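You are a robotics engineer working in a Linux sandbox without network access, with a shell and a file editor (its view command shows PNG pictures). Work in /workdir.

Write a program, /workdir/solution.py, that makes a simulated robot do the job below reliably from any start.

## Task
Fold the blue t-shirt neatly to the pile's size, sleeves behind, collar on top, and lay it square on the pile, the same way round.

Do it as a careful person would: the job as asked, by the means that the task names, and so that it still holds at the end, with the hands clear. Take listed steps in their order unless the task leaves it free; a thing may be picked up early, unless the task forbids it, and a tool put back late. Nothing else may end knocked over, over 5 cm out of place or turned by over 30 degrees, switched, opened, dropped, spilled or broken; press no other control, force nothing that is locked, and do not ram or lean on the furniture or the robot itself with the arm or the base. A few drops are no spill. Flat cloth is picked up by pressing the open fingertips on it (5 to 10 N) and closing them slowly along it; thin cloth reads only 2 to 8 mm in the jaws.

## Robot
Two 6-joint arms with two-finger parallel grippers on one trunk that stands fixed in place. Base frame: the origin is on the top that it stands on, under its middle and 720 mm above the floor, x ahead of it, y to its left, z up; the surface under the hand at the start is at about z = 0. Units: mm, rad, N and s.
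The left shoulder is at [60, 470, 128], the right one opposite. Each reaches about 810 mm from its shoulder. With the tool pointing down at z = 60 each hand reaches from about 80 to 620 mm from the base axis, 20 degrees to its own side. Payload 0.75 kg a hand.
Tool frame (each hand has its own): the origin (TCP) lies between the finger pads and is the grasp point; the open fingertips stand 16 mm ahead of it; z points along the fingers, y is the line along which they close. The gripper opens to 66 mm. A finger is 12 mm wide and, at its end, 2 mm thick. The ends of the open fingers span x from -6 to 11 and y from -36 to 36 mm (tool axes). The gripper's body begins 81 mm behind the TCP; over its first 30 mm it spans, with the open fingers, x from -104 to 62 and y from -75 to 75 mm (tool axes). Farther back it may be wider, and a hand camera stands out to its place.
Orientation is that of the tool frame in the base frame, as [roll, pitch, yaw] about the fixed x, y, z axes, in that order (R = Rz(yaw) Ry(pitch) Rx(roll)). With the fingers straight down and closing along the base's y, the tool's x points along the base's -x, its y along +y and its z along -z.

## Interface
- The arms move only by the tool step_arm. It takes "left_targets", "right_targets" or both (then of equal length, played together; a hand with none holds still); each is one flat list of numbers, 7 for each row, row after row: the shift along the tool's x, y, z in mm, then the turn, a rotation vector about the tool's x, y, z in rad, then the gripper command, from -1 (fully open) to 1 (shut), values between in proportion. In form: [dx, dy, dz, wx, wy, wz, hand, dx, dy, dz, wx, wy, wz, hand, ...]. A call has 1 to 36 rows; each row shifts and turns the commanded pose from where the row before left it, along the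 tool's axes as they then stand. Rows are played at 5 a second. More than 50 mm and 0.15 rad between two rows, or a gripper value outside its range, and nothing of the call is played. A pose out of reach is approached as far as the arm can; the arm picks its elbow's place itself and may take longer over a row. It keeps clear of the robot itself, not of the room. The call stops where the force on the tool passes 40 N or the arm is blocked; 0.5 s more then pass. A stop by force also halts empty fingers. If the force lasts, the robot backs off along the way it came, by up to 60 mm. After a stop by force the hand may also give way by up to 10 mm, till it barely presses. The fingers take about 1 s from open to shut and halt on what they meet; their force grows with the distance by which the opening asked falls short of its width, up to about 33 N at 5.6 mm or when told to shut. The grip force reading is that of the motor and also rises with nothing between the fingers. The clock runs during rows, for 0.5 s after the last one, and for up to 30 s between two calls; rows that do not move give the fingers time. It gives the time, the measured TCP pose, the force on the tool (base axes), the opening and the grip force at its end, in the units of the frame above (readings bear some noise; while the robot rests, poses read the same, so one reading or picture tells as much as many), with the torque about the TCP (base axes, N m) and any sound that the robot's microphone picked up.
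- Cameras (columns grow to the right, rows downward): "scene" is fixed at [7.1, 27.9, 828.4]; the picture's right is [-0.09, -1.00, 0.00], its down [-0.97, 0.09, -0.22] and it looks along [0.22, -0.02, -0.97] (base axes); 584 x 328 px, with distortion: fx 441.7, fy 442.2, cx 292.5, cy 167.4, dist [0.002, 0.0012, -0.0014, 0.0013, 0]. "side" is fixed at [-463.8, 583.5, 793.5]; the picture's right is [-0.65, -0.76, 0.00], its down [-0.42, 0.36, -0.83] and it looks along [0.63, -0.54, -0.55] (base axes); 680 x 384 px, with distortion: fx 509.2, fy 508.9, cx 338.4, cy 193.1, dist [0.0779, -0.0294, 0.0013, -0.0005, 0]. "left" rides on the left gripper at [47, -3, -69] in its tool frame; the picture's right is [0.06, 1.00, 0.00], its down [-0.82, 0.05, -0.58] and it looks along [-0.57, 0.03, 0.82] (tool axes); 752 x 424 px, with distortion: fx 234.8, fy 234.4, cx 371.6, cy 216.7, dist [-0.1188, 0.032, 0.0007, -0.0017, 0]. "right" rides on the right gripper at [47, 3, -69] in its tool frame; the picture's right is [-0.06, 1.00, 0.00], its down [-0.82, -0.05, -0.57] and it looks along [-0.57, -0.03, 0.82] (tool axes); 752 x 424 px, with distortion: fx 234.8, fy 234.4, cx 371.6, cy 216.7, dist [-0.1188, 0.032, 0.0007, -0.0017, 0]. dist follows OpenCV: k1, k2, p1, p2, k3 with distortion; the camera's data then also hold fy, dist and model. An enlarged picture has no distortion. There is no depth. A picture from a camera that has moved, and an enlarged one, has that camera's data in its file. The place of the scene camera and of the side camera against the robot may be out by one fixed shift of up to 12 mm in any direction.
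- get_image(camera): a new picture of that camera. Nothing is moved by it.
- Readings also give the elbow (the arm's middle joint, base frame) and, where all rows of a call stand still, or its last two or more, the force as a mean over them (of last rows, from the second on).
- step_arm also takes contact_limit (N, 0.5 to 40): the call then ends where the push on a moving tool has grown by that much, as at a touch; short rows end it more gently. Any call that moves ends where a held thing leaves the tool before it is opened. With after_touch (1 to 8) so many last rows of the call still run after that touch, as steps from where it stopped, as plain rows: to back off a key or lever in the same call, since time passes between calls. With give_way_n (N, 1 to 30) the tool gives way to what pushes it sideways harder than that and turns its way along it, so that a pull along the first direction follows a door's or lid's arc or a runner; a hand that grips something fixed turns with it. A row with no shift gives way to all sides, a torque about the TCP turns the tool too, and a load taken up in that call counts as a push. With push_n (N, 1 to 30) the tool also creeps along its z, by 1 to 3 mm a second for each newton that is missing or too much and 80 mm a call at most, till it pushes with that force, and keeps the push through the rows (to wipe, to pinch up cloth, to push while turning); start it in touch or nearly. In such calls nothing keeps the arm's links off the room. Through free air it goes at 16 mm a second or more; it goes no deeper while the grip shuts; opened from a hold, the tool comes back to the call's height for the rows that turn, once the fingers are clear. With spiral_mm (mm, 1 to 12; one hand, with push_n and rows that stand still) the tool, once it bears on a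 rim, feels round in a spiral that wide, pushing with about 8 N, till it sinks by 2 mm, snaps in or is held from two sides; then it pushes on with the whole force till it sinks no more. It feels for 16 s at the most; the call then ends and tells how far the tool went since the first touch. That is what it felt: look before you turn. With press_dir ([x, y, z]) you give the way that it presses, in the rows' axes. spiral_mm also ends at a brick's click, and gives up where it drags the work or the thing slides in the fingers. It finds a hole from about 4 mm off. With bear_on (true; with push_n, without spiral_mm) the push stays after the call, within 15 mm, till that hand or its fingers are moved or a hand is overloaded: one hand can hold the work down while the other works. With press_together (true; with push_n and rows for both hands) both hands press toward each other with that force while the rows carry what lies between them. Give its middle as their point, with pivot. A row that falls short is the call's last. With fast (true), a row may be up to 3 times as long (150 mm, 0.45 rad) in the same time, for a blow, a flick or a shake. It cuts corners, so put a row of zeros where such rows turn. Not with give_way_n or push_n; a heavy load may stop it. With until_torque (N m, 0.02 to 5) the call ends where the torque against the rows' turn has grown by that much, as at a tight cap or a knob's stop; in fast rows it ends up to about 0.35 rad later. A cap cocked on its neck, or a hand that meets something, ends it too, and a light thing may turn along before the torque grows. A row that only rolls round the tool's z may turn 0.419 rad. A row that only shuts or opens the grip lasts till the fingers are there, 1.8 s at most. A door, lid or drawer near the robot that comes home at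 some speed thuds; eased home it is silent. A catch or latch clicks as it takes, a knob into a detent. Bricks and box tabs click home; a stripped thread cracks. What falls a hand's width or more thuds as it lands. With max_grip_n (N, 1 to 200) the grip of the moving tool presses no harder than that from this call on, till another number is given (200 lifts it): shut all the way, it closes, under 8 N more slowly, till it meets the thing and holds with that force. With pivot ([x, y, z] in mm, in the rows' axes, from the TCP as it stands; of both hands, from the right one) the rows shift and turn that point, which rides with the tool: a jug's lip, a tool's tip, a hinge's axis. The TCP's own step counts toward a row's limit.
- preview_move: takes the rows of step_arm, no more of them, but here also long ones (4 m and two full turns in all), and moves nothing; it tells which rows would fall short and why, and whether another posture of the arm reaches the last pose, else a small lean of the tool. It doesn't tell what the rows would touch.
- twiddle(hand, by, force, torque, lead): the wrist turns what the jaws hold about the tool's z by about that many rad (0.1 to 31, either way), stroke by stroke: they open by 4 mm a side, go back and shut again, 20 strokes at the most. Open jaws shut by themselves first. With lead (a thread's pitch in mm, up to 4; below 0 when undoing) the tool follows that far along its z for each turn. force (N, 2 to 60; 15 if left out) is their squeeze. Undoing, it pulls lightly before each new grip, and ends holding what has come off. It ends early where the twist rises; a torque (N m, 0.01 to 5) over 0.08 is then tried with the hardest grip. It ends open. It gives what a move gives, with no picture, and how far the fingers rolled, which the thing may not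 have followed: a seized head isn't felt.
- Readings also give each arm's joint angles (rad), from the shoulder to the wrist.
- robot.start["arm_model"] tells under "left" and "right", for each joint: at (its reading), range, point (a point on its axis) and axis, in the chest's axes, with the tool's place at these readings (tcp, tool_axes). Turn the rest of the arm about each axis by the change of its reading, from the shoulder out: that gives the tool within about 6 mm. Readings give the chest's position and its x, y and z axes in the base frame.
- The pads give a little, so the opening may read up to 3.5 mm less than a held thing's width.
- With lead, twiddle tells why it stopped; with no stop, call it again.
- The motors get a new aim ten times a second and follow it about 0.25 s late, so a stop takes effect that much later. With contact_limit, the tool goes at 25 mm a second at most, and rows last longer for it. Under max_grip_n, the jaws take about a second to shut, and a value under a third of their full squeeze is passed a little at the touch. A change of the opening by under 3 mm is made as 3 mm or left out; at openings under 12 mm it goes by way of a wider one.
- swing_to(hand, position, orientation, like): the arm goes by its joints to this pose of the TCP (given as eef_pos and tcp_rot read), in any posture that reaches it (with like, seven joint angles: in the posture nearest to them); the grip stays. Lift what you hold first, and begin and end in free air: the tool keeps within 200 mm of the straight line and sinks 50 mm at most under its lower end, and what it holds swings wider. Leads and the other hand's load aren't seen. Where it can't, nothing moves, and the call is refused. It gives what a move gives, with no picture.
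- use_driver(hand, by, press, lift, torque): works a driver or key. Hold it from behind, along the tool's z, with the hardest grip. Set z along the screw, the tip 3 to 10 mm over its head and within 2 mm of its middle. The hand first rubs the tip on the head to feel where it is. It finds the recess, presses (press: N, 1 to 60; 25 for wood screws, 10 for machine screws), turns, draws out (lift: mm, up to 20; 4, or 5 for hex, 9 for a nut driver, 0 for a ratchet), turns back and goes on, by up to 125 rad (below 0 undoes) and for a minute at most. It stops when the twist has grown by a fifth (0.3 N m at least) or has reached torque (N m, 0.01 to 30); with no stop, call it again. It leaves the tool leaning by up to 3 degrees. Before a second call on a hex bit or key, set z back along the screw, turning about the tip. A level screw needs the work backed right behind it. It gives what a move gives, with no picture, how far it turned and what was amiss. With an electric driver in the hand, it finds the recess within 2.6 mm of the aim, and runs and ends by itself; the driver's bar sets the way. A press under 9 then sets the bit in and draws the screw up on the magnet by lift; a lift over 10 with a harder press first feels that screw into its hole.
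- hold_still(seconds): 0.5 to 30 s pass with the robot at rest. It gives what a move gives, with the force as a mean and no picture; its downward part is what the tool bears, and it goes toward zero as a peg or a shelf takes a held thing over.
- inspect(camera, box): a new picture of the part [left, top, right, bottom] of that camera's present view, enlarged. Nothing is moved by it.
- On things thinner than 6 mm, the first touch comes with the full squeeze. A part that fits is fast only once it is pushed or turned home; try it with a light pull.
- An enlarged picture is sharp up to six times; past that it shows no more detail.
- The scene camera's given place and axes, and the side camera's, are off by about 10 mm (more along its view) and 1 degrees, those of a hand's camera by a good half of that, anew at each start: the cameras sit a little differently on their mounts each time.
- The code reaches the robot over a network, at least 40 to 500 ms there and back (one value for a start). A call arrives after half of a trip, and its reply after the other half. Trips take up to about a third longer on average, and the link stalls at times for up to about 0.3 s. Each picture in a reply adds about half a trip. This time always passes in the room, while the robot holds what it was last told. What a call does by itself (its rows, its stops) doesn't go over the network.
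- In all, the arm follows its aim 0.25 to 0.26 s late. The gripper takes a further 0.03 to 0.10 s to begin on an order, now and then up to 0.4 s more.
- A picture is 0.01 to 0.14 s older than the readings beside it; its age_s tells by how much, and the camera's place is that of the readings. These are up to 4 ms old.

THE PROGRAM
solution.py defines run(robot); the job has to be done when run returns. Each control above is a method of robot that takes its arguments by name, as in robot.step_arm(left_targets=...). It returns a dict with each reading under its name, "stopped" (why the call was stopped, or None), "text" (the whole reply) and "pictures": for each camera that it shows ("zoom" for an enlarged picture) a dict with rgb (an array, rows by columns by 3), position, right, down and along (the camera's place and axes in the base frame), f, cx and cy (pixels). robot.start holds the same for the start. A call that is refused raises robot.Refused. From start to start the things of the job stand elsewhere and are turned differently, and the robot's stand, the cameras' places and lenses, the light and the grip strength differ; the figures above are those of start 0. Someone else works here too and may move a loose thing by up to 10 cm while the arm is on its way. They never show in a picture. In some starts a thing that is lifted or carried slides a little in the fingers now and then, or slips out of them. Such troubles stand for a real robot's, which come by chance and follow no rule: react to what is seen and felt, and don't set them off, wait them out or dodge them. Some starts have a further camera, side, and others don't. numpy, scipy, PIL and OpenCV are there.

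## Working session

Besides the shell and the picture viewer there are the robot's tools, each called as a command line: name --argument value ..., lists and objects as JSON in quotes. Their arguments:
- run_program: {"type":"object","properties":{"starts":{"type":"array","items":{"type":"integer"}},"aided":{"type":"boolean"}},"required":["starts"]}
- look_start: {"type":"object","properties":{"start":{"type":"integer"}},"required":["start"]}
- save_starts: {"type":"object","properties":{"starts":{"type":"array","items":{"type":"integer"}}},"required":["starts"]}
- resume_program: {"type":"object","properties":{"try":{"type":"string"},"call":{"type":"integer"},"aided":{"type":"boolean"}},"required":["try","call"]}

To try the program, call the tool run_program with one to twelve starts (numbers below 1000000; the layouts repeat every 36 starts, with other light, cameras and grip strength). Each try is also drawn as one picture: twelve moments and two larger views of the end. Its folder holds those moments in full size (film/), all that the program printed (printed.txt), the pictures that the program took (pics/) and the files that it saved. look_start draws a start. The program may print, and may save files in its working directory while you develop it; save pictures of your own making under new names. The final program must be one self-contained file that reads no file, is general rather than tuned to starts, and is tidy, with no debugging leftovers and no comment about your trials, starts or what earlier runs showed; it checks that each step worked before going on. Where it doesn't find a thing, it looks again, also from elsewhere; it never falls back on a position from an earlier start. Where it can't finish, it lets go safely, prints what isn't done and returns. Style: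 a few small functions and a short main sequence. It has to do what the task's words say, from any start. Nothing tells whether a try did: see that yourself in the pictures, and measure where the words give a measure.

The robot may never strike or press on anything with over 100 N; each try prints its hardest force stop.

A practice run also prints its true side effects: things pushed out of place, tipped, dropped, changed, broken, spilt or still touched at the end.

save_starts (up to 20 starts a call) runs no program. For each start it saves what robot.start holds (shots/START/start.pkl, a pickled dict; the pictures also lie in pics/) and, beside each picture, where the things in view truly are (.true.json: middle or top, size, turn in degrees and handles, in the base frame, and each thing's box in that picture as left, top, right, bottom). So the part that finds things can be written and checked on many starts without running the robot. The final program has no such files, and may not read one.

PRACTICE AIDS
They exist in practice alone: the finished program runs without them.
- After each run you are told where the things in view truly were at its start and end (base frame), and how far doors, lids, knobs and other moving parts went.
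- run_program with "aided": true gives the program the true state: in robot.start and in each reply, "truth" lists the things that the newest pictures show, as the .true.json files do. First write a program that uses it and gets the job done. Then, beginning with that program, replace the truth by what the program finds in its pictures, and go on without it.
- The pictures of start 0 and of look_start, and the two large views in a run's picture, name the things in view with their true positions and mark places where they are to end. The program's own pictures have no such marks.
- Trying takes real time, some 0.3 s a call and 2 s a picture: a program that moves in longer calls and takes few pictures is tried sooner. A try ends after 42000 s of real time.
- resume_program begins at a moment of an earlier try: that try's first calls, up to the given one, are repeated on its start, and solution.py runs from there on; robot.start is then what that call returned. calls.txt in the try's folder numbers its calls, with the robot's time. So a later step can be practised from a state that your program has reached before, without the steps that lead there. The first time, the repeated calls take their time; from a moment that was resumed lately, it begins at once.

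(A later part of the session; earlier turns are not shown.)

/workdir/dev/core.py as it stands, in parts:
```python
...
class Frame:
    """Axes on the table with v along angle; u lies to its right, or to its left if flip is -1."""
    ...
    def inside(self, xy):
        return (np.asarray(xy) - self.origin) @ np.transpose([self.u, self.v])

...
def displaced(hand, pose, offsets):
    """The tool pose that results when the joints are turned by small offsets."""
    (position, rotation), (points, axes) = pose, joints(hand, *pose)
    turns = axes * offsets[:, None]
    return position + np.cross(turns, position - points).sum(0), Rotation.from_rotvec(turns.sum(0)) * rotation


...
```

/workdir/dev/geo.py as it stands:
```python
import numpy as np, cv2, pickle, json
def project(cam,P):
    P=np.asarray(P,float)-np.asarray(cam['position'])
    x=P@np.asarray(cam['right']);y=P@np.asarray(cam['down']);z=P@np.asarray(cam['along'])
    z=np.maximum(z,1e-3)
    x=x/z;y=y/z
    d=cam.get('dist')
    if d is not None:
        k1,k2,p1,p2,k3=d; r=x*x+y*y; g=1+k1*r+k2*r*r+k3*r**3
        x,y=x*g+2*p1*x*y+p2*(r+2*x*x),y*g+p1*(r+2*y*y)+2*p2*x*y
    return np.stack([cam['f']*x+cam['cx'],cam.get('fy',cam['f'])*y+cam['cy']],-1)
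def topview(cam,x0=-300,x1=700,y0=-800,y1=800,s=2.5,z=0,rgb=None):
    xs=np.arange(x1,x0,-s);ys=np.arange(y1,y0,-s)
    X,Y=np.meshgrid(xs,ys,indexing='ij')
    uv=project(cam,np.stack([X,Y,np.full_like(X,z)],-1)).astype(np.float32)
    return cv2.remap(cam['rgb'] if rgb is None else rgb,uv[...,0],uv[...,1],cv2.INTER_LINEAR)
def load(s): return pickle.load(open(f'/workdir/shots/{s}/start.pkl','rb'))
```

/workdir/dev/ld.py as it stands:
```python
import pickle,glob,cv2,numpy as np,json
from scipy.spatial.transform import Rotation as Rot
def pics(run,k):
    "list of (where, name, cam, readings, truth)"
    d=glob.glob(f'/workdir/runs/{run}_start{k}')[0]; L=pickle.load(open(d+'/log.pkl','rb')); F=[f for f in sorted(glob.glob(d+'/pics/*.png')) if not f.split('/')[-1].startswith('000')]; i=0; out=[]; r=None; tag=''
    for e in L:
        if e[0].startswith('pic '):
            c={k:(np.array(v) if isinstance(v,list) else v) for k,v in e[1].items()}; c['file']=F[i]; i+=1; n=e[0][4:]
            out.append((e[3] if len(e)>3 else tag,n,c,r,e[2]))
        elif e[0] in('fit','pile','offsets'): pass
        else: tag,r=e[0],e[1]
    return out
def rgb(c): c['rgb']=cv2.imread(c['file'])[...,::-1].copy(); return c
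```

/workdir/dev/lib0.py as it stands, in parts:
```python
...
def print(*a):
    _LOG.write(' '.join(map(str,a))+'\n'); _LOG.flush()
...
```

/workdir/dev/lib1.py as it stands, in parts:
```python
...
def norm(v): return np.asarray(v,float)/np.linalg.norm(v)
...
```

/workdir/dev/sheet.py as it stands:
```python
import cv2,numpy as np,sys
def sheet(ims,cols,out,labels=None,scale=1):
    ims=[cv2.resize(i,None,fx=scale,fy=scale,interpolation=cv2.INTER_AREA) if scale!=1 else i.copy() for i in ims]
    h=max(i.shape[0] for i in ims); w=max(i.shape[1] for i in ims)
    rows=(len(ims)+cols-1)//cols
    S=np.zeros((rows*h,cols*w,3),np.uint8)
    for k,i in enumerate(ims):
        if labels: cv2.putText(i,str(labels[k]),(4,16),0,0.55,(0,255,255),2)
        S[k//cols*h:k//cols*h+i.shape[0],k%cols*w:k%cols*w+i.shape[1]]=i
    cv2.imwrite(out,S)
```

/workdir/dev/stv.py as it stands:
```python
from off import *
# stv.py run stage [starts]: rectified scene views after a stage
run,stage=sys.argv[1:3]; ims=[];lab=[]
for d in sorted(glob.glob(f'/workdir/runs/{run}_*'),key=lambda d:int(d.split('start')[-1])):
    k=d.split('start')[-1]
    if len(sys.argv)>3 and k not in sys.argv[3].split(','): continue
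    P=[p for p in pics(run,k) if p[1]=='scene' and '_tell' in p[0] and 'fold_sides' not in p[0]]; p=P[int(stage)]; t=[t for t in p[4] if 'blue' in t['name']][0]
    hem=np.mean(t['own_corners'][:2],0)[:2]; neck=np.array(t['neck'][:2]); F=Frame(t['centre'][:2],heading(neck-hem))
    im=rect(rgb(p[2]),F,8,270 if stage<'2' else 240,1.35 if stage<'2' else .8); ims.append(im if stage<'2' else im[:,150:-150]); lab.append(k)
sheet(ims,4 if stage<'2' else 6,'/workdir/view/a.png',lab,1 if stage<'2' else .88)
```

View /workdir/view/a.png

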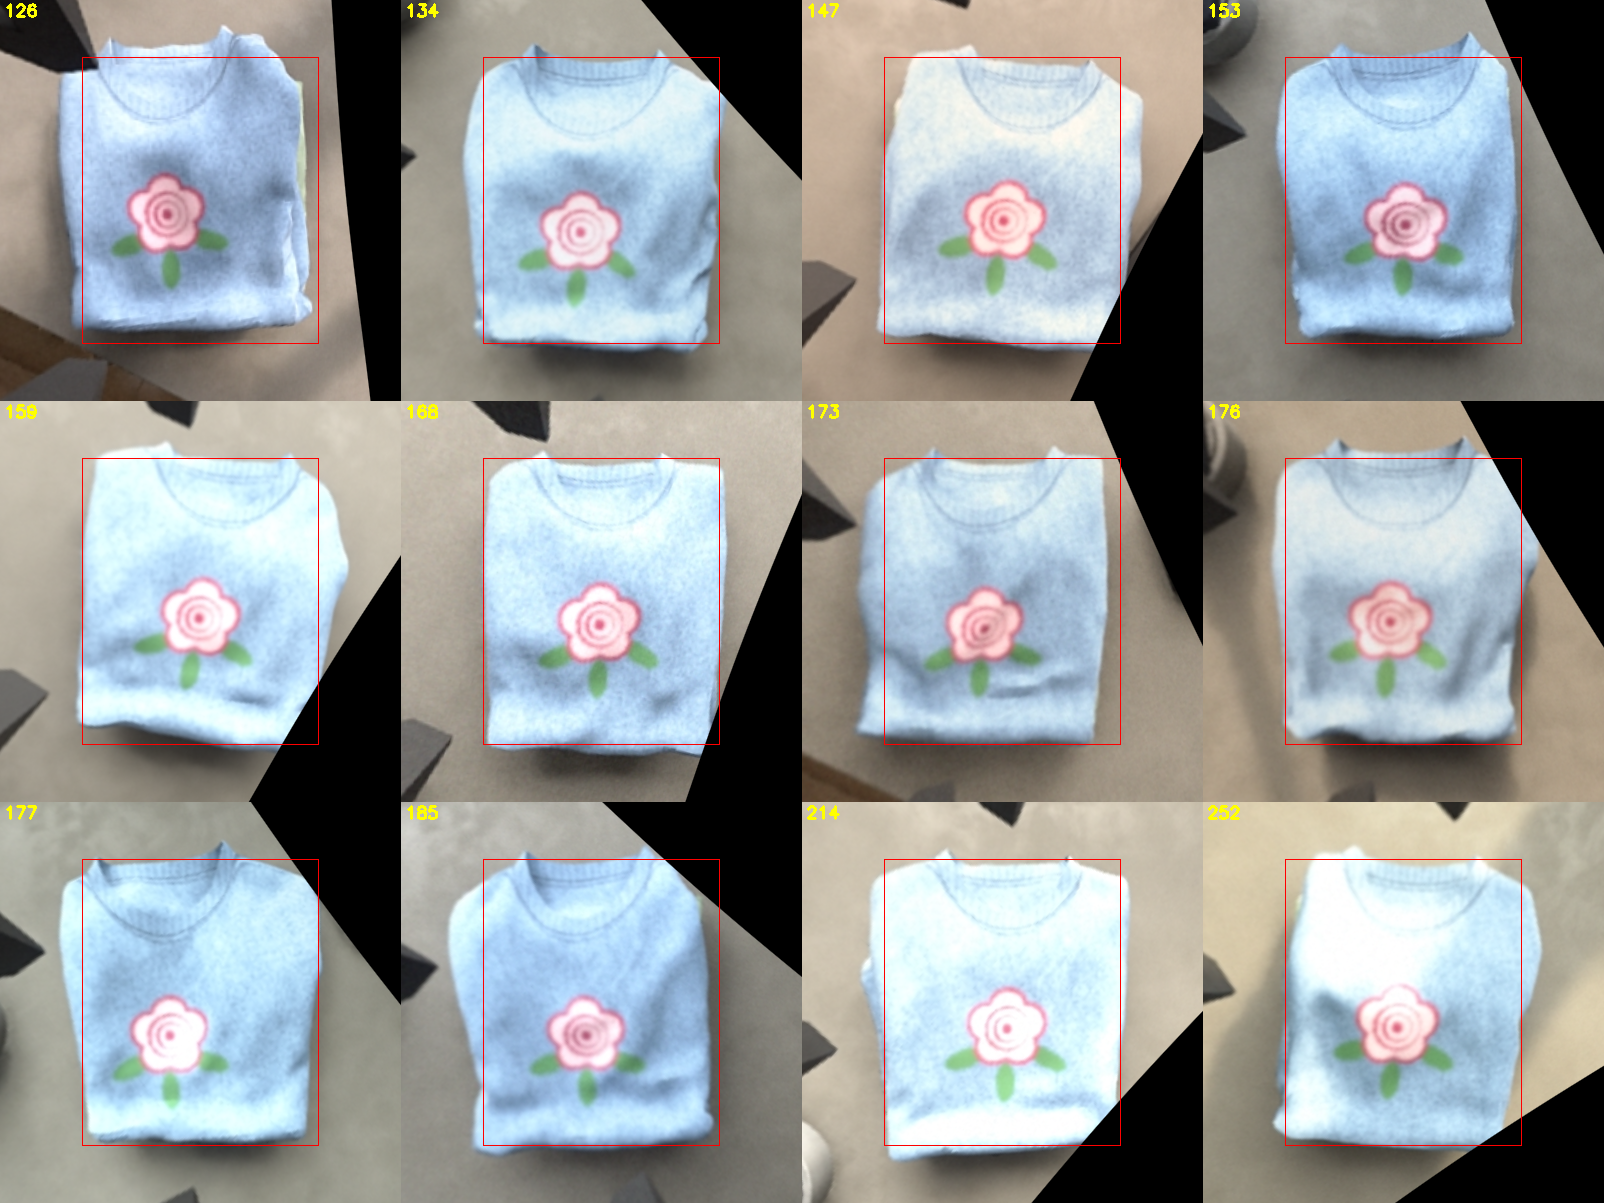

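```bash
cd /workdir/dev; cat nk.py; cat spy.py; cat pk.py
```

```text
from off import *
import re
# neck shift between strip and packet vs. what the hands did
R=[]
for run in sys.argv[1:]:
  for d in sorted(glob.glob(f'/workdir/runs/{run}_*'),key=lambda d:int(d.split('start')[-1])):
    k=d.split('start')[-1]; L=pickle.load(open(d+'/log.pkl','rb')); T=open(d+'/log.txt').read()
    def tr(tag):
        m=re.findall(r'TRUTH %s (\[\[.*?\]\]) top ([\d.]+) corners (.*)'%tag,T); return (np.array(eval(m[0][0])),np.array(eval(m[0][2]))) if m else None
    if not(tr('fold') and tr('end')): continue
    Tt=[e[2] for e in L if isinstance(e[0],str) and e[0].startswith('pic') and e[2]]; p=[t for x in Tt for t in x if 'folded' in t['name'] and t['centre'][2]>25]
    if not p: continue
    P=Frame(p[-1]['centre'][:2],np.radians(p[-1]['yaw']+90)); hs=HANDS if P.v[0]>0 else HANDS[::-1]; O=[e[1] for e in L if e[0]=='offsets'][-1]
    i0=[i for i,e in enumerate(L) if e[0].endswith('press_and_shut') and 'lay_on_pile' in e[0]][-1]; M=[e for e in L[i0:] if e[0].endswith('lay_on_pile')]
    if len(M)<6: continue
    def pose(r,h): return displaced(h,(np.array(r[h+'_eef_pos']),Rotation.from_euler('xyz',r[h+'_tcp_rot'])),O[h])
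    def tips(r): return np.array([pose(r,h)[0]+pose(r,h)[1].apply((0,0,10)) for h in hs])
    def leans(r):
        t=tips(r); u=unit(heading(t[1]-t[0])); f=[pose(r,h)[1].apply((0,0,1)) for h in hs]; return np.array([np.arctan2(s*x[:2]@u,-x[2]) for s,x in zip((1,-1),f)])
    t0=tips(L[i0][1]); j=M[-5][1]; t=tips(j); q=P.inside(t[:,:2]); te=P.inside(tips(M[-1][1])[:,:2]); dl=leans(j)-leans(L[i0][1]); f,e=tr('fold'),tr('end')
    c=e[1]; lo=c[c[:,1]<0]; hi=c[c[:,1]>0]; lo=lo[np.argsort(lo[:,0])]; hi=hi[np.argsort(hi[:,0])]
    if len(lo)!=2: continue
    row=(P.v[0]>0,*dl,(t[0,2]-t[1,2])-(t0[0,2]-t0[1,2]),q[:,0].mean(),te[:,0].mean(),np.degrees(heading(te[1]-te[0])),np.linalg.norm(t[0]-t[1])-np.linalg.norm(t0[0]-t0[1]),f[0][4,0],e[0][4,0],lo[:,0].mean(),np.degrees(heading(lo[1]-lo[0])),e[0][4,1],lo[:,1].mean(),te[:,1].mean())
    R.append(row); print(run,k.rjust(3),'BA'[int(row[0])],'dl %5.2f %5.2f dz %3d hands u %3d %3d yaw %3d stretch %3d | neck %3d > %3d foldend u %3d yaw %3d | v neck %3d fold %3d tips %3d'%row[1:])
R=np.array(R,float)
for A in(0,1): print('BA'[A],R[R[:,0]==A].mean(0),'\n sd',R[R[:,0]==A].std(0))
X=np.c_[np.ones(len(R)),R[:,0],np.clip(R[:,1],0,.4)-.2,R[:,2]-.2,R[:,3],R[:,4],R[:,8]]; c=np.linalg.lstsq(X,R[:,9],rcond=None)[0]; res=R[:,9]-X@c
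print('const,A,dlf,dln,dz,u,neck0',c,'+-',np.sqrt(np.diag(np.linalg.inv(X.T@X)))*res.std(),'res',res.std())


# ======================= dev only =======================
import sys as _sys, time as _time, pickle as _pickle, traceback as _tb
np.set_printoptions(suppress=True,precision=1,linewidth=200)
_LOG=open('log.txt','w'); _REC=[]; _G={}
def print(*a):
    _LOG.write(' '.join(map(str,a))+'\n'); _LOG.flush()
_BODY=np.array([[x,y,z] for x in np.linspace(-104,62,6) for y in np.linspace(-75,75,5) for z in(-81,-111)]+[[x,y,z] for x in(47,85) for y in(-22,22) for z in(-55,-100)]+[[x,y,z] for x in(-30,30) for y in(-30,30) for z in(-160,-200,-230)]+[[0,y,z] for y in(-36,36) for z in(-40,16)])
_W={}
def _where():
    f=_sys._getframe(2); n=[]
    while f and f.f_code.co_name not in('run','_run'):
        if f.f_code.co_name not in('move','carry','picture','__init__','<dictcomp>','<listcomp>','_w','<lambda>','fold_shirt','carry_exactly'): n.append(f.f_code.co_name)
        f=f.f_back
    return '.'.join(n[::-1])
def _warn(tag,poses):
    P={h:p+R.apply(_BODY) for h,(p,R) in poses.items()}; d={'hands':np.linalg.norm(P['left'][:,None]-P['right'],axis=2).min()-30}
    for h,Q in P.items():
        x=np.interp(Q[:,2],[100,420],[0,-100]); d['pole'+h[0]]=(np.hypot(Q[:,0]-x,Q[:,1])-np.where(Q[:,2]<105,48,22)).min()-20
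        d['window'+h[0]]=570-Q[:,0].max(); d['base'+h[0]]=np.linalg.norm((Q-ARM_ROOT[h])[:,:2],axis=1).min()-70
    for k,v in d.items():
        if v<_W.get((tag,k),0): _W[tag,k]=v
class Spy:
    def __init__(s,robot): s.r=robot; s.start=robot.start; s.Refused=robot.Refused; s.truth=robot.start.get('truth'); s.n=0; s.dry=type(robot).__name__=='Fake'
    def step_arm(s,**a):
        tag=_where(); t0=_time.time(); A=_G['arms']; r=s.r.step_arm(**a); s.n+=1
        print('%d %s wall %.0f clock %s %s'%(s.n,tag,_time.time()-t0,r.get('clock'),r['stopped'] or ''))
        for h in HANDS:
            if h+'_targets' in a:
                R=Rotation.from_euler('xyz',r[h+'_tcp_rot']); M=R.as_matrix()
                print('    %s cmd %s off %s rot %s tilt %.0f cross %.0f F %s w %.1f gf %.0f'%(h[0],A.sent[h][0].round(),r[h+'_eef_pos']-A.sent[h][0],np.degrees((R*A.sent[h][1].inv()).as_rotvec()),np.degrees(np.arccos(np.clip(-M[2,2],-1,1))),np.degrees(np.arcsin(M[2,1])),r[h+'_force'],r[h+'_gripper_width'],r[h+'_grip_force']))
        x=[e for e in r['text'].split('chest axes')[1].split('\n')[1:] if e.strip()]+[e for e in r['text'].split('clock')[0].split('\n') if e.strip() and not s.dry]
        if x and x!=_G.get('x'): print('    TEXT',' '.join(x)[:400])
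        _G['x']=x; _REC.append((tag,{k:v for k,v in r.items() if k not in('text','pictures')},dict(A.goal)))
        return r
    def get_image(s,camera):
        r=s.r.get_image(camera=camera); s.n+=1
        if r.get('truth'): s.truth=r['truth']
        _REC.append(('pic '+camera,{k:v for k,v in r['pictures'][camera].items() if k!='rgb'},r.get('truth'),_where())); return r
    def __getattr__(s,k): return getattr(s.r,k)
def _shirt():
    T=[t for t in _G['spy'].truth or [] if 'blue' in t['name']]; return T[0] if T else None
def _pile():
    if _G['spy'].dry and 'pile' not in _G: _G['pile']=Frame((75,215),np.radians(151))
    T=sorted([t for t in _G['spy'].truth or [] if 'folded' in t['name']],key=lambda t:-t['centre'][2])
    if T and T[0]['centre'][2]>25: _G['pile']=Frame(T[0]['centre'][:2],np.radians(T[0]['yaw']+90))
    return _G.get('pile')
def _tell(tag,F=None,cams=('scene',)):
    for c in cams:
        if c!='side' or c in _G['spy'].start['pictures']: _G['spy'].get_image(camera=c)
    t=_shirt()
    if t: print('  TRUTH',tag,[[*(F.inside(p[:2]) if F else np.array(p[:2])).round().astype(int).tolist(),int(p[2])] for p in(*t['own_corners'],t['neck'])],'top',t['top_z'],'corners',[(F.inside(p[:2]) if F else np.array(p[:2])).round().astype(int).tolist() for p in t['corners']])
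def _hook(name,after=None,before=None,cls=None):
    f=getattr(cls,name) if cls else globals()[name]
    def _w(*a,**k):
        if before: before(*a,**k)
        r=f(*a,**k); q=after(r,*a,**k) if after else None
        return r if q is None else q
    setattr(cls,name,_w) if cls else globals().__setitem__(name,_w)
def _fit(r,view,outline,frame,spot,*a):
    if _G.get('quiet'): _G['quiet'].append(r[1]); return (frame,1) if _G['spy'].dry else None
    print('    FIT %.2f moved'%r[1],frame.inside(r[0].at(spot))-spot,'turn %.0f'%np.degrees(r[0].angle-frame.angle)); _REC.append(('fit',r[0].origin,r[0].angle,r[0].flip,r[1])); _G['frame']=r[0]
    if outline is PILE and _pile(): print('      vs truth',_pile().inside(r[0].at(spot))-spot,'%.0f'%np.degrees(wrap(r[0].angle-_pile().angle)))
    if _G['spy'].dry and a[1]<150: return frame,1
def _reconciled(r,arms,views,pile):
    q=np.array(_G.pop('quiet')[1:]).reshape(5,-1); print('  VOTE %.3f %.3f'%(q[0].mean(),q[1].mean()),'scores',(q[-1]*100).astype(int)); print('  MOUNT',[(len(m),np.median(m,0)) for m in arms.mounts.values() if m])
    if _G['spy'].dry: arms.offsets={h:np.zeros(8) for h in HANDS}
    print('  OFFSETS',*[np.degrees(o) for o in arms.offsets.values()]); _REC.append(('offsets',dict(arms.offsets))); return _pilecheck('near',r)
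def _pilecheck(tag,F):
    P=_pile()
    if P: print('  PILE',tag,P.inside(F.origin),'turn %.1f'%np.degrees(wrap(F.angle-P.angle)))
    _REC.append(('pile',F.origin,F.angle))
    if _G['spy'].dry: return P
_plan=Arms.plan
def _plan2(s,leg,hands,step):
    tag=_where().replace('._plan2','')
    for row in _plan(s,leg,hands,step): _warn(tag,row[1]); yield row
Arms.plan=_plan2
_hook('__init__',lambda r,s,robot:_G.__setitem__('arms',s),cls=Arms)
_hook('fit',_fit)
_hook('pile_guesses',lambda r,a:[_pilecheck('guess',g) or g for g in r])
_hook('reconcile',_reconciled,lambda *a:_G.__setitem__('quiet',[0]))
_hook('find_end',lambda r,a,h,tip,out:print('    END moved',Frame(tip,heading(out)).inside(r)) or (tip if _G['spy'].dry or _G.get('ghost') else None))
_hook('middle_across',lambda r,a,h,p,*k:print('    WIDTH',r[1]) or ((p,180,r[2]) if _G['spy'].dry or _G.get('ghost') else None))
_hook('free_place',lambda r,*a:print('  STRIP at',r.origin))
_run=run
def run(robot):
    _G['spy']=s=Spy(robot); t0=_time.time(); _pile()
    try: _setup(s); _run(s); _finish(s)
    except Exception: print('CRASH',_tb.format_exc())
    print('WARN',' '.join('%s/%s:%d'%(*k,v) for k,v in _W.items() if v<-10)); print('total wall %.0f'%(_time.time()-t0)); _pickle.dump(_REC,open('log.pkl','wb'))
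def _finish(s): pass
from off import *
import re
# packet's outline from the last overhead picture, in the true pile frame
def packet(run,k):
    d=f'/workdir/runs/{run}_start{k}'; P=pics(run,k); L=pickle.load(open(d+'/log.pkl','rb')); S=Still(); O=[e[1] for e in L if e[0]=='offsets']
    if O: S.offsets=O[-1]
    Q=[p for p in P if ('_finish' in p[0] or 'check_result' in p[0]) and p[1] in HANDS]
    if not Q: return
    Q=[p for p in Q if '_finish' in p[0]] or Q
    for p in P[2:16]:
        if p[1]==Q[0][1]: S.view(p,blue,0)
    F=pile_of(P[::-1]) or Frame(*[e[1:] for e in L if e[0]=='pile'][-1]); V=S.view(Q[0],blue,55)
    E=np.array([[edge(V,F.at((0,v)),s*F.u) for s in(-1,1)] for v in(-85,-40,0,40,60,78)])
    ends=[edge(V,F.at((0,0)),-F.v),edge(V,F.at((0,0)),F.v)]
    return E,ends,F
if __name__=='__main__':
  for run in sys.argv[1:]:
    for d in sorted(glob.glob(f'/workdir/runs/{run}_*'),key=lambda d:int(d.split('start')[-1])):
        k=d.split('start')[-1]; r=packet(run,k)
        if not r: continue
        E,ends,F=r; T=open(d+'/log.txt').read(); w=[int(float(x)) for x in re.findall(r'WIDTH ([\d.]+)',T)]
        print(run,k.rjust(3),'AB'[int(F.v[0]<0)],'strip',[w[1],w[4],w[3]] if len(w)>4 else w,'widths',E.sum(1).astype(int),'extent',E.max(0).astype(int),int(E.max(0).sum()),'ends',np.int32(ends),int(sum(ends)))
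```

```bash
cd /workdir/dev; cat ly.py; cat lg.py; cat off.py; cut -c1-220 ../runs/035_start177/log.txt | head -120
```

```text
from off import *
import re
# cloth's marks during the to-and-fro lay-down (strip frame): far hem, held hem, far cuff, held cuff, neck
run=sys.argv[1]; A={}
for d in sorted(glob.glob(f'/workdir/runs/{run}_*'),key=lambda d:int(d.split('start')[-1])):
    k=d.split('start')[-1]; T=open(d+'/log.txt').read(); m=[np.array(eval(x)) for x in re.findall(r'TRUTH (?:lay|strip) (\[\[.*?\]\])',T)]
    P=pile_of(pics(run,k)); b=P.v[0]<0; A[k]=(b,np.array([x[[1,0,2,3,4] if b else [0,1,3,2,4]] for x in m]))
for i in map(int,sys.argv[2].split(',')):
    print('stage',i)
    for b in(0,1):
        for k,(bb,m) in A.items():
            if bb==b and len(m)>i: print('  ','AB'[b],k.rjust(2),' | '.join('%4d %4d %3d'%tuple(p) for p in m[i]))
from off import *
import re
# lg.py RUN: per leg of the lay-down, tip errors (u,v,z) against the goals in the program's pile frame
run=sys.argv[1]
for d in sorted(glob.glob(f'/workdir/runs/{run}_*'),key=lambda d:int(d.split('start')[-1])):
    k=d.split('start')[-1]
    if len(sys.argv)>2 and k not in sys.argv[2].split(','): continue
    L=pickle.load(open(d+'/log.pkl','rb')); P=Frame(*[e[1:] for e in L if e[0]=='pile'][-1]); hs=near_and_far(P)[::-1]; O=[e[1] for e in L if e[0]=='offsets'][-1]
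    Tt=[e[2] for e in L if isinstance(e[0],str) and e[0].startswith('pic') and e[2]]; p=[t for x in Tt for t in x if 'folded' in t['name'] and t['centre'][2]>25][-1]; T=Frame(p['centre'][:2],np.radians(p['yaw']+90))
    M=[e for e in L if e[0].endswith('lay_on_pile')][-7:]; print(k,'AB'[int(P.v[0]<0)],'pile err',T.inside(P.origin),'%.1f'%np.degrees(wrap(P.angle-T.angle)))
    for h in hs:
        o=''
        for e in M:
            r=e[1]; q,R=displaced(h,(np.array(r[h+'_eef_pos']),Rotation.from_euler('xyz',r[h+'_tcp_rot'])),O[h]); g,G=tool_pose(h,e[2][h]); t=q+R.apply((0,0,12)); tg=g+G.apply((0,0,12))
            o+='|%3d %3d %3d '%(*np.round(P.inside(t[:2])-P.inside(tg[:2])),round(t[2]-tg[2]))
        print('   ','FN'[hs.index(h)],o,' end',P.inside(t[:2]).round(),round(t[2]))
"offline helpers: a stand-in for Arms that serves saved pictures"
import json,pickle,glob,time,sys
exec(open('/workdir/dev/core.py').read())
from ld import pics,rgb
from geo import load
from sheet import sheet
np.set_printoptions(suppress=True,precision=1,linewidth=200)
class Still(Arms):
    "serves saved pictures: s.view(p,colour,z)"
    def __init__(s): s.robot=s; s.offsets={h:np.zeros(8) for h in HANDS}; s.mounts={h:[] for h in HANDS}
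    def get_image(s,camera): return {'pictures':{camera:s.cam}}
    def view(s,p,colour,z): s.cam=rgb(p[2]); s.readings=p[3]; return View(s,p[1],colour,z)
def things(k): return json.load(open(f'/workdir/shots/{k}/pics/000_scene.true.json'))['things']
def true_heap(k):
    t=[t for t in things(k) if 'blue' in t['name']][0]; A,B=np.array(t['own_corners'][2:])[:,:2]; return Frame(A,heading(B-A)+np.pi/2)
def true_pile(k):
    T=sorted([t for t in things(k%36) if 'folded' in t['name']],key=lambda t:-t['centre'][2])
    if T and T[0]['centre'][2]>25: return Frame(T[0]['centre'][:2],np.radians(T[0]['yaw']+90))
def pile_of(P):
    for p in P:
        T=sorted([t for t in p[4] or [] if 'folded' in t['name']],key=lambda t:-t['centre'][2])
        if T and T[0]['centre'][2]>25: return Frame(T[0]['centre'][:2],np.radians(T[0]['yaw']+90))
def rect(c,F,z,half=150,cell=1):
    xy=F.at(square(half,cell)*(1,-1)); px=project(c,np.concatenate([xy,np.full_like(xy[...,:1],z)],-1)).astype(np.float32)
    return cv2.remap(c['rgb'][...,::-1],px,None,cv2.INTER_LINEAR)
VARIANT {}
1 park wall 3 clock 3.2 
    l cmd [213. 370. 319.] off [2.6 1.3 0.4] rot [ 0.4 -0.7  0.5] tilt 12 cross 0 F [5.9, -2.6, 5.3] w 65.9 gf 0
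    r cmd [ 213. -370.  319.] off [ 2.3 -1.2  1.2] rot [-0.  -0.3 -0.6] tilt 12 cross -0 F [5.5, 1.5, 5.8] w 65.9 gf 0
    FIT 0.44 moved [  -1.3 -102.2] turn 149
      vs truth [19.6 -8.6] -3
    FIT 0.71 moved [  27.8 -116. ] turn 154
      vs truth [-12.6 -10. ] 2
    FIT 0.25 moved [38.5 93.6] turn -94
      vs truth [-329.7 -416.1] 114
    FIT 0.27 moved [-124.   88.] turn -180
      vs truth [-188.9 -334.9] 28
  PILE guess [-12.6 -10. ] turn 1.9
  PILE guess [19.6 -8.6] turn -3.3
  PILE guess [-188.9 -334.9] turn 28.0
  PILE guess [-329.7 -416.1] turn 114.1
6 find_pile.look_at_pile wall 2 clock 7.4 
    l cmd [ 87. 167. 298.] off [-2.9  1.9 -3. ] rot [ 0.  -0.6 -0.5] tilt 11 cross 1 F [-2.2, 10.1, -9.1] w 65.9 gf 0
    FIT 0.65 moved [-0.7 -8. ] turn -5
      vs truth [-13. -18.] -3
8 find_pile.survey.look_at_pile wall 1 clock 8.8 
    l cmd [ 95. 163. 298.] off [0.3 1.3 0.7] rot [ 0.3 -0.2  0.2] tilt 11 cross 0 F [-1.5, 11.2, -9.0] w 65.9 gf 0
10 find_pile.survey.look_at_pile wall 3 clock 12.7 
    l cmd [ 34. 199. 145.] off [-1.3 -0.7  3.7] rot [-0.9  0.5  0.5] tilt 22 cross -2 F [-0.7, -1.4, 5.3] w 65.9 gf 0
12 find_pile.survey.look_at_pile wall 3 clock 16.5 
    l cmd [ 97. 145. 152.] off [-0.3  2.1  0.3] rot [ 0.3 -0.3 -1. ] tilt 20 cross 0 F [-1.3, 11.8, -4.0] w 65.9 gf 0
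14 find_pile.survey.look_at_pile wall 3 clock 20.4 
    l cmd [151. 213. 147.] off [ 0.1 -1.  -1.2] rot [0.3 0.3 0.1] tilt 25 cross 3 F [6.4, -10.1, -0.4] w 65.9 gf 0
16 find_pile.survey.look_at_pile wall 1 clock 22.2 
    l cmd [175. 213. 287.] off [-2.   2.5 -1.1] rot [-0.1  0.7 -0.1] tilt 23 cross 3 F [-5.7, 6.6, -7.7] w 65.9 gf 0
18 find_pile.survey.park wall 3 clock 26.3 
    l cmd [215. 370. 319.] off [0.2 0.1 0.6] rot [0.  0.2 0.3] tilt 13 cross 0 F [5.0, -3.3, 6.6] w 65.9 gf 0
19 find_pile.survey.look_at_pile wall 3 clock 29.7 
    r cmd [129.  36. 239.] off [-3.1 -3.6 -5.8] rot [-1.4 -0.6  0.4] tilt 39 cross -39 F [-1.1, -10.5, -2.8] w 65.9 gf 0
21 find_pile.survey.look_at_pile wall 3 clock 33.4 
    r cmd [ 81.  12. 228.] off [-0.5  2.1 -6.6] rot [-0.8  0.3  0. ] tilt 41 cross 0 F [1.5, 12.9, 2.1] w 65.9 gf 0
23 find_pile.survey.look_at_pile wall 1 clock 35.0 
    r cmd [124. 124. 131.] off [ 0.9 -4.6  1.9] rot [-0.1 -0.2 -0.2] tilt 44 cross 16 F [-4.2, -12.6, -1.2] w 65.9 gf 0
25 find_pile.survey.look_at_pile wall 2 clock 38.3 
    r cmd [118. 125. 133.] off [0.3 0.  1.5] rot [0.1 0.1 0.2] tilt 38 cross 37 F [-1.8, -15.3, -1.8] w 65.9 gf 0
27 find_pile.survey.look_at_pile wall 1 clock 39.9 
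    r cmd [112.  38. 252.] off [-2.   1.9 -5.8] rot [-0.4  0.3  0.2] tilt 38 cross 33 F [2.5, 13.8, 3.1] w 65.9 gf 0
29 find_pile.survey.park wall 3 clock 43.8 
    r cmd [ 215. -370.  324.] off [-2.3 -0.2 -4.2] rot [ 0.7  0.9 -0.5] tilt 14 cross 0 F [1.2, 1.0, -5.4] w 65.9 gf 0
  VOTE 0.524 0.472 scores [70 50 51 50 68 60 59 48 43 59]
  MOUNT [(5, array([ 1. , -0.7, -3.6])), (2, array([-4. ,  4.4, -6.1]))]
  OFFSETS [ 1.1  0.   0.1 -2.7  2.4 -3.   0.5  0.4] [ 1.1  0.3  0.2 -1.6 -0.2  0.3 -0.3  0. ]
  PILE near [-3.2  8.2] turn 0.8
    FIT 0.82 moved [ -48.1 -140. ] turn -57
31 take.home_in wall 3 clock 48.2 
    l cmd [110. -72. 153.] off [-3.5  4.3 -2.8] rot [ 0.9 -0.1 -0.7] tilt 20 cross 3 F [0.6, 16.0, -3.8] w 65.9 gf 0
    FIT 0.80 moved [-22.   2.] turn 0
33 take.home_in wall 1 clock 49.5 
    l cmd [ 99. -50. 117.] off [ 1.6 -2.1 -7.7] rot [ 0.9 -0.2  0.6] tilt 21 cross 2 F [-0.9, -19.3, 0.5] w 65.9 gf 0
    FIT 0.85 moved [-0.  0.] turn -3
35 take.home_in wall 1 clock 50.7 
    l cmd [100. -49.  60.] off [ 0.3 -0.4  7.4] rot [-0.7  0.   0.3] tilt 21 cross 2 F [-0.6, -3.7, 5.6] w 65.9 gf 0
    FIT 0.73 moved [-2.  2.] turn 0
37 take.home_in wall 1 clock 52.6 
    r cmd [ 236. -244.  150.] off [ 0.8 -4.1  2.7] rot [-0.3 -0.5 -0.2] tilt 18 cross -0 F [0.7, 0.0, 2.8] w 65.9 gf 0
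    FIT 0.89 moved [-20.   2.] turn 0
39 take.home_in wall 1 clock 53.9 
    r cmd [ 228. -226.  105.] off [0.6 1.  3.5] rot [ 0.2 -0.3  0.7] tilt 19 cross -0 F [1.3, -0.3, 4.0] w 65.9 gf 0
    FIT 0.88 moved [0. 0.] turn 0
41 take.home_in wall 1 clock 55.0 
    r cmd [ 228. -226.   62.] off [0.  1.2 3.5] rot [ 0.4 -0.4 -0.5] tilt 19 cross -1 F [1.0, -0.1, 3.7] w 65.9 gf 0
    FIT 0.72 moved [0. 0.] turn 0
43 take.pinch wall 10 clock 56.4 
    l cmd [100. -46.  43.] off [-1.2 -1.1  4.9] rot [-0.2 -0.  -0.5] tilt 21 cross 2 F [0.0, -2.4, 5.1] w 50.0 gf 0
    r cmd [ 228. -227.   45.] off [0.3 1.7 3.4] rot [0.8 0.2 0.4] tilt 19 cross -0 F [-0.4, 1.2, 6.6] w 43.9 gf 0
44 take.pinch wall 29 clock 57.8 
    l cmd [100. -46.  21.] off [ 0.1 -1.1  6. ] rot [-0.7 -0.4 -0. ] tilt 21 cross 2 F [-0.3, -1.9, 5.1] w 50.0 gf 0
    r cmd [ 228. -227.   23.] off [2.9 0.5 3.9] rot [ 0.3 -0.4 -0.1] tilt 18 cross -1 F [1.6, -0.1, 5.2] w 43.9 gf 0
45 take.pinch.press_and_shut wall 104 clock 61.6 
    l cmd [100. -46.  21.] off [ 0.8 -0.5  0.9] rot [-0.2 -0.   0.4] tilt 20 cross 2 F [0.3, 7.3, 12.7] w 3.6 gf 29
    r cmd [ 228. -227.   23.] off [ 4.6  4.6 -1.7] rot [ 1.2 -1.  -0.3] tilt 19 cross -2 F [-1.6, -2.1, 10.4] w 3.2 gf 33
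46 spread wall 104 clock 65.7 
    l cmd [280. 281. 420.] off [ 1.4  2.4 -5.5] rot [0.  0.9 0.4] tilt 34 cross 4 F [-8.2, 0.7, -10.9] w 3.2 gf 28
    r cmd [ 272. -149.  426.] off [-1.4 -0.5 -4.7] rot [-0.1  0.1  0.4] tilt 35 cross 0 F [-7.4, -4.8, -11.0] w 3.2 gf 33
47 spread wall 63 clock 68.5 
    l cmd [337. 295. 320.] off [ 3.6 -0.7 -1.6] rot [-0.3  1.4  0.4] tilt 23 cross 4 F [10.7, -4.3, 8.7] w 3.2 gf 28
    r cmd [ 329. -163.  328.] off [ 3.   2.5 -3.6] rot [-0.2  0.8  0.8] tilt 25 cross 1 F [11.4, 9.3, 8.5] w 3.2 gf 33
48 spread wall 51 clock 70.8 
    l cmd [198. 276. 147.] off [-1.3 -0.3  7. ] rot [-0.8  0.3  0.3] tilt 18 cross 4 F [0.8, 0.0, 5.9] w 3.2 gf 28
    r cmd [ 136. -160.  179.] off [ 0.   0.7 -0.7] rot [-0.7  0.   0.2] tilt 24 cross 1 F [3.9, 9.8, 1.7] w 3.2 gf 34
49 spread.let_go.set_jaws wall 30 clock 72.2 
    l cmd [198. 276. 147.] off [-0.4 -0.8  3.3] rot [-0.6  0.4  0.6] tilt 18 cross 4 F [0.5, -0.2, 5.2] w 30.2 gf 0
50 spread.let_go wall 21 clock 73.4 
    l cmd [199. 275. 215.] off [-1.3  2.1 -5.4] rot [ 0.8  0.4 -0.5] tilt 18 cross 5 F [1.7, -0.1, -7.4] w 30.2 gf 0
51 spread wall 22 clock 74.6 
    l cmd [290. 235. 301.] off [-1.6  3.  -3.6] rot [0.2 0.2 0.6] tilt 17 cross 5 F [-7.1, 4.3, -7.2] w 65.9 gf 0
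  TRUTH spread [[162, 428, 2], [-127, 390, 10], [-176, 305, 12], [200, 223, 158], [19, 209, 10]] top 176.0 corners [[173, 432], [-127, 390], [-169, 296], [223, 205]]
53 take.home_in wall 60 clock 78.2 
    l cmd [318. -53. 148.] off [0.8 0.4 4.9] rot [ 0.1 -0.3 -0.1] tilt 14 cross 13 F [-4.1, 7.8, 0.7] w 65.9 gf 0
    FIT 0.94 moved [18.1  0.5] turn 8
55 take.home_in wall 20 clock 79.5 
    l cmd [313. -72. 100.] off [-2.6  0.8  2.8] rot [-0.1  0.2 -0.5] tilt 14 cross 12 F [1.5, -4.2, 5.9] w 65.9 gf 0
    FIT 0.94 moved [ 2. -0.] turn 0
57 take.home_in wall 17 clock 80.6 
    l cmd [312. -72.  54.] off [-1.   1.8  0.6] rot [0.5 0.3 0.4] tilt 12 cross 9 F [-8.5, 15.0, -0.1] w 65.9 gf 0
    FIT 0.86 moved [-2. -0.] turn 0
59 take.pinch wall 26 clock 82.3 
    l cmd [314. -70.  42.] off [0.4 0.6 5.3] rot [ 0.1 -0.2 -0.2] tilt 12 cross 4 F [-12.4, 21.5, -0.9] w 60.1 gf 0
60 take.pinch wall 29 clock 83.9 
    l cmd [314. -69.  15.] off [-0.3 -0.4  4.1] rot [-0.5 -0.2 -0.1] tilt 12 cross 4 F [2.3, -5.9, 5.3] w 60.1 gf 0
61 take.pinch.press_and_shut wall 98 clock 88.1 
    l cmd [314. -69.  15.] off [ 1.5 -3.6  3.2] rot [-1.2 -0.3  0.3] tilt 13 cross 5 F [0.6, -0.5, 12.9] w 3.2 gf 31
62 lay_collar wall 128 clock 93.8 
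    l cmd [117. -10. 485.] off [ 0.2  3.9 -5.1] rot [-0.6 -0.8  0.1] tilt 49 cross 10 F [-0.6, 1.2, -1.1] w 3.2 gf 30
    r cmd [ 118. -323.  406.] off [0.6 0.5 2. ] rot [ 0.2 -0.4 -0.3] tilt 11 cross -11 F [2.3, 4.4, 7.6] w 3.2 gf 33
63 lay_collar wall 73 clock 98.2 
    l cmd [269. 155. 154.] off [ 1.1 -1.2 -3. ] rot [0.3 0.3 0. ] tilt 4 cross 4 F [6.5, -10.5, 1.8] w 3.2 gf 30
    r cmd [467. -83.  73.] off [-5.9  4.1 -0.5] rot [ 0.   0.4 -0.2] tilt 2 cross -2 F [-15.7, -12.0, -3.3] w 3.2 gf 33
64 lay_collar.let_go.set_jaws wall 23 clock 99.6 
    r cmd [467. -83.  73.] off [-1.4  0.9  0.9] rot [ 0.   0.4 -0.1] tilt 2 cross -2 F [-14.8, -13.1, -2.7] w 30.2 gf 0
65 lay_collar.let_go wall 16 clock 100.8 
    r cmd [467. -84. 152.] off [ -1.5  -1.5 -15.9] rot [-1.2  1.2 -0. ] tilt 2 cross -2 F [3.9, 3.1, -4.8] w 30.2 gf 0
  TRUTH collar [[107, 400, 91], [61, 366, 2], [-125, 208, 4], [170, 130, -99], [17, 25, 3]] top 156.0 corners [[203, 196], [39, 418], [-132, 146], [69, 17]]
67 take.home_in.rise wall 9 clock 101.8 
    r cmd [466. -84. 173.] off [ -1.4   1.3 -16.6] rot [-1.2  1.4  0.2] tilt 4 cross -4 F [2.5, 2.6, -4.8] w 30.2 gf 0
```

```bash
cd /workdir/dev; cat > sh.py <<'E'
from off import *
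import re
# where the shoulder was really pinched (distance to the neck mark) vs. the neck's place in the strip
R=[]
for run in sys.argv[1:]:
  for d in sorted(glob.glob(f'/workdir/runs/{run}_*'),key=lambda d:int(d.split('start')[-1])):
    k=d.split('start')[-1]; L=pickle.load(open(d+'/log.pkl','rb')); T=open(d+'/log.txt').read()
    def tr(tag):
        m=re.findall(r'TRUTH %s (\[\[.*?\]\]) top ([\d.]+) corners (.*)'%tag,T); return (np.array(eval(m[0][0])),np.array(eval(m[0][2]))) if m else None
    if not tr('fold'): continue
    O=[e[1] for e in L if e[0]=='offsets'][0]
    iF=[i for i,e in enumerate(L) if e[0].startswith('fold_sides')][0]
    ip=[i for i,e in enumerate(L[:iF]) if e[0].endswith('press_and_shut')][-1]
    fit_=[e for e in L[:ip] if e[0]=='fit'][-1]; F=Frame(*fit_[1:4])
    t=[x for e in L[:ip] if e[0].startswith('pic') and e[2] for x in e[2] if 'blue' in x['name']][-1]
    r=L[ip][1]; p,Rr=displaced('right',(np.array(r['right_eef_pos']),Rotation.from_euler('xyz',r['right_tcp_rot'])),O['right']); tip=p+Rr.apply((0,0,14))
    w=[int(float(x)) for x in re.findall(r'WIDTH ([\d.]+)',T)]; er=re.findall(r"errors \{'right': (?:np.float64\()?([-\d.]+)\)?, 'left': (?:np.float64\()?([-\d.]+)",T)
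    A=F.flip>0; s=tr('strip'); lays=[np.array(eval(x)) for x in re.findall(r'TRUTH lay (\[\[.*?\]\])',T)]
    row=(A,*F.inside(t['neck'][:2]),*F.inside(tip[:2]),np.linalg.norm(tip[:2]-t['neck'][:2]),fit_[4]*100,r['right_gripper_width']*10,float(er[0][0]),w[1],s[0][4,0],tr('fold')[0][4,0],*F.origin,np.degrees(F.angle))
    R.append(row); print(run,k.rjust(3),'L%2d'%(int(k)%36),'BA'[int(A)],'neck in fit %3d %3d tip %3d %3d dist %3d score %d w %d | err %3d width %3d neck in plan %3d in strip %3d | at %d %d %d'%row[1:])
R=np.array(R,float)
for A in(0,1): print('BA'[A],R[R[:,0]==A].mean(0),'\n sd',R[R[:,0]==A].std(0))
E
python3 sh.py 028 030 034 035 | sort -k4,4 -s
```

```text
A [   1.     4.6    3.9   96.2   42.2   99.4   88.6   41.5   -6.7  175.     2.2   -5.1  270.9 -190.9  105.8] 
B [  0.   -1.    6.5  88.5  41.8  96.3  92.2  38.    2.7 183.9   8.8  -1.  290.7   1.6  77.9] 
 sd [ 0.   7.2  2.6  1.7  1.   6.6  2.2  7.1  9.8  5.5 10.3  6.4  8.5  4.3  3.4]
 sd [ 0.   7.3  3.8  0.7  1.1  6.1  4.2 11.3  8.5 11.4 12.8  9.6  7.5  8.7  4.1]
030 180 L 0 B neck in fit   0   2 tip  86  41 dist  94 score 94 w 30 | err  -6 width 178 neck in plan   1 in strip  -1 | at 288 -2 75
034 216 L 0 B neck in fit  -2   6 tip  86  42 dist  95 score 92 w 40 | err   5 width 186 neck in plan  13 in strip  -1 | at 281 0 75
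035 252 L 0 B neck in fit  -2   3 tip  90  40 dist 100 score 94 w 36 | err  -7 width 180 neck in plan   2 in strip  -3 | at 281 -1 72
030  75 L 3 B neck in fit   5   7 tip  87  41 dist  88 score 88 w 58 | err  12 width 184 neck in plan  22 in strip   4 | at 294 0 78
034 111 L 3 B neck in fit  -9   7 tip  88  42 dist 103 score 92 w 35 | err   2 width 180 neck in plan   2 in strip  -8 | at 280 0 72
035 147 L 3 B neck in fit  -4   6 tip  87  41 dist  98 score 90 w 32 | err  11 width 189 neck in plan  19 in strip   2 | at 280 -1 72
028  40 L 4 A neck in fit  12   4 tip  95  42 dist  91 score 93 w 35 | err  -8 width 178 neck in plan   4 in strip -10 | at 265 -199 110
028   5 L 5 A neck in fit  23   1 tip  95  42 dist  83 score 84 w 55 | err   1 width 176 neck in plan  13 in strip  -8 | at 257 -188 101
030 113 L 5 A neck in fit   9   5 tip  96  43 dist  94 score 92 w 53 | err  -3 width 186 neck in plan  15 in strip -14 | at 263 -182 104
034 149 L 5 A neck in fit   2   4 tip  95  42 dist 100 score 90 w 33 | err  -7 width 176 neck in plan  -1 in strip   1 | at 273 -186 110
035 185 L 5 A neck in fit  -4   9 tip  94  42 dist 103 score 88 w 36 | err -12 width 175 neck in plan -13 in strip   3 | at 274 -186 112
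028   9 L 9 A neck in fit   1   7 tip  96  40 dist 101 score 88 w 34 | err -16 width 177 neck in plan  -9 in strip   2 | at 284 -208 112
035 153 L 9 A neck in fit  -1   2 tip  96  42 dist 105 score 84 w 61 | err  -8 width 159 neck in plan  -5 in strip  -3 | at 278 -198 107
028  26 L26 A neck in fit   0   3 tip  95  42 dist 102 score 88 w 61 | err   5 width 189 neck in plan  14 in strip  -8 | at 266 -184 101
028  29 L29 A neck in fit  -1   6 tip  96  40 dist 104 score 86 w 66 | err -24 width 157 neck in plan -20 in strip   4 | at 263 -186 104
028  33 L33 A neck in fit   8   0 tip  97  42 dist  97 score 78 w 34 | err -15 width 170 neck in plan  -4 in strip  -5 | at 276 -189 110
028  46 L10 A neck in fit   6   4 tip  96  41 dist  97 score 94 w 39 | err  -8 width 177 neck in plan  -2 in strip  -2 | at 263 -178 104
028  67 L31 A neck in fit   4   6 tip  95  42 dist  97 score 94 w 66 | err  -3 width 187 neck in plan  14 in strip -19 | at 275 -200 104
030 100 L28 A neck in fit   4  -1 tip  95  44 dist 101 score 82 w 34 | err -19 width 175 neck in plan -20 in strip  11 | at 261 -177 101
030 101 L29 A neck in fit  -2   6 tip  96  42 dist 105 score 93 w 34 | err  16 width 193 neck in plan  14 in strip   3 | at 272 -192 107
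030 104 L32 A neck in fit   5  -5 tip  97  40 dist 102 score 88 w 34 | err -13 width 151 neck in plan   1 in strip  -9 | at 270 -200 98
030 105 L33 A neck in fit   4   3 tip  95  41 dist  98 score 94 w 35 | err  -9 width 169 neck in plan   4 in strip -12 | at 288 -184 104
030 118 L10 A neck in fit   4   7 tip  94  43 dist  96 score 91 w 35 | err  -9 width 183 neck in plan  -3 in strip  -5 | at 260 -180 104
034 137 L29 A neck in fit -14  10 tip  96  40 dist 114 score 83 w 37 | err -12 width 174 neck in plan -20 in strip  20 | at 262 -182 104
034 140 L32 A neck in fit  10   0 tip  95  42 dist  95 score 92 w 31 | err   5 width 178 neck in plan  26 in strip -12 | at 267 -207 101
034 141 L33 A neck in fit   7   0 tip  96  42 dist  98 score 81 w 48 | err -11 width 150 neck in plan   0 in strip  -8 | at 273 -187 101
034 154 L10 A neck in fit  -3   7 tip  96  43 dist 105 score 89 w 32 | err -10 width 158 neck in plan  -7 in strip   1 | at 268 -189 104
035 126 L18 A neck in fit   8   3 tip  96  41 dist  95 score 91 w 36 | err  -3 width 174 neck in plan  15 in strip -13 | at 272 -183 110
035 134 L26 A neck in fit   7   4 tip  97  41 dist  97 score 86 w 48 | err   0 width 184 neck in plan  13 in strip -17 | at 281 -204 110
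035 173 L29 A neck in fit  -2   8 tip  97  42 dist 105 score 88 w 37 | err  -6 width 186 neck in plan  -8 in strip   6 | at 272 -187 112
035 176 L32 A neck in fit   8  -2 tip  95  40 dist  97 score 87 w 32 | err   7 width 187 neck in plan  23 in strip -15 | at 272 -198 101
035 177 L33 A neck in fit  16   2 tip  96  42 dist  89 score 86 w 32 | err -12 width 181 neck in plan  12 in strip -23 | at 274 -196 104
028  19 L19 B neck in fit  -5   9 tip  87  42 dist  98 score 94 w 54 | err  16 width 188 neck in plan  16 in strip  -2 | at 293 7 78
028  52 L16 B neck in fit  -8  11 tip  92  41 dist 105 score 86 w 34 | err  16 width 197 neck in plan  19 in strip  -8 | at 280 -3 72
028  61 L25 B neck in fit  -2   3 tip  86  41 dist  96 score 89 w 31 | err   9 width 188 neck in plan  12 in strip   3 | at 296 -2 75
028  70 L34 B neck in fit   0   4 tip  84  42 dist  93 score 93 w 42 | err  12 width 188 neck in plan  18 in strip   8 | at 289 -3 78
030  87 L15 B neck in fit   0   8 tip  89  41 dist  93 score 93 w 32 | err  -1 width 177 neck in plan   8 in strip   5 | at 297 12 84
030  93 L21 B neck in fit   6   3 tip  88  39 dist  89 score 95 w 47 | err  -3 width 181 neck in plan  10 in strip -15 | at 293 0 75
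030  96 L24 B neck in fit   9   8 tip  89  42 dist  86 score 92 w 34 | err  -2 width 184 neck in plan   7 in strip   4 | at 300 2 81
030 142 L34 B neck in fit -18   6 tip  88  43 dist 113 score 92 w 40 | err -20 width 172 neck in plan -23 in strip -14 | at 278 10 75
034 123 L15 B neck in fit  17   3 tip  91  40 dist  82 score 93 w 36 | err -20 width 175 neck in plan  -3 in strip  10 | at 312 4 81
034 127 L19 B neck in fit  -9   9 tip  89  43 dist 104 score 93 w 36 | err  10 width 190 neck in plan  10 in strip  -7 | at 292 5 81
034 129 L21 B neck in fit   0   4 tip  88  42 dist  95 score 90 w 34 | err   6 width 186 neck in plan  16 in strip   1 | at 286 3 78
034 132 L24 B neck in fit   1   7 tip  88  41 dist  93 score 92 w 40 | err   9 width 181 neck in plan  17 in strip   0 | at 294 2 81
034 178 L34 B neck in fit  -4   6 tip  88  41 dist  99 score 95 w 44 | err  -5 width 185 neck in plan  -8 in strip  -7 | at 300 2 81
035 159 L15 B neck in fit   2   9 tip  89  42 dist  93 score 89 w 31 | err   2 width 189 neck in plan  11 in strip   1 | at 280 -4 75
035 168 L24 B neck in fit   1   9 tip  87  41 dist  91 score 90 w 34 | err   7 width 183 neck in plan  17 in strip   6 | at 296 2 81
035 214 L34 B neck in fit   0   1 tip  89  40 dist  97 score 93 w 36 | err   6 width 185 neck in plan   7 in strip  -1 | at 296 2 81
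```

```bash
cd /workdir/dev; python3 stv.py 035 2
```

```text
(no output)
```

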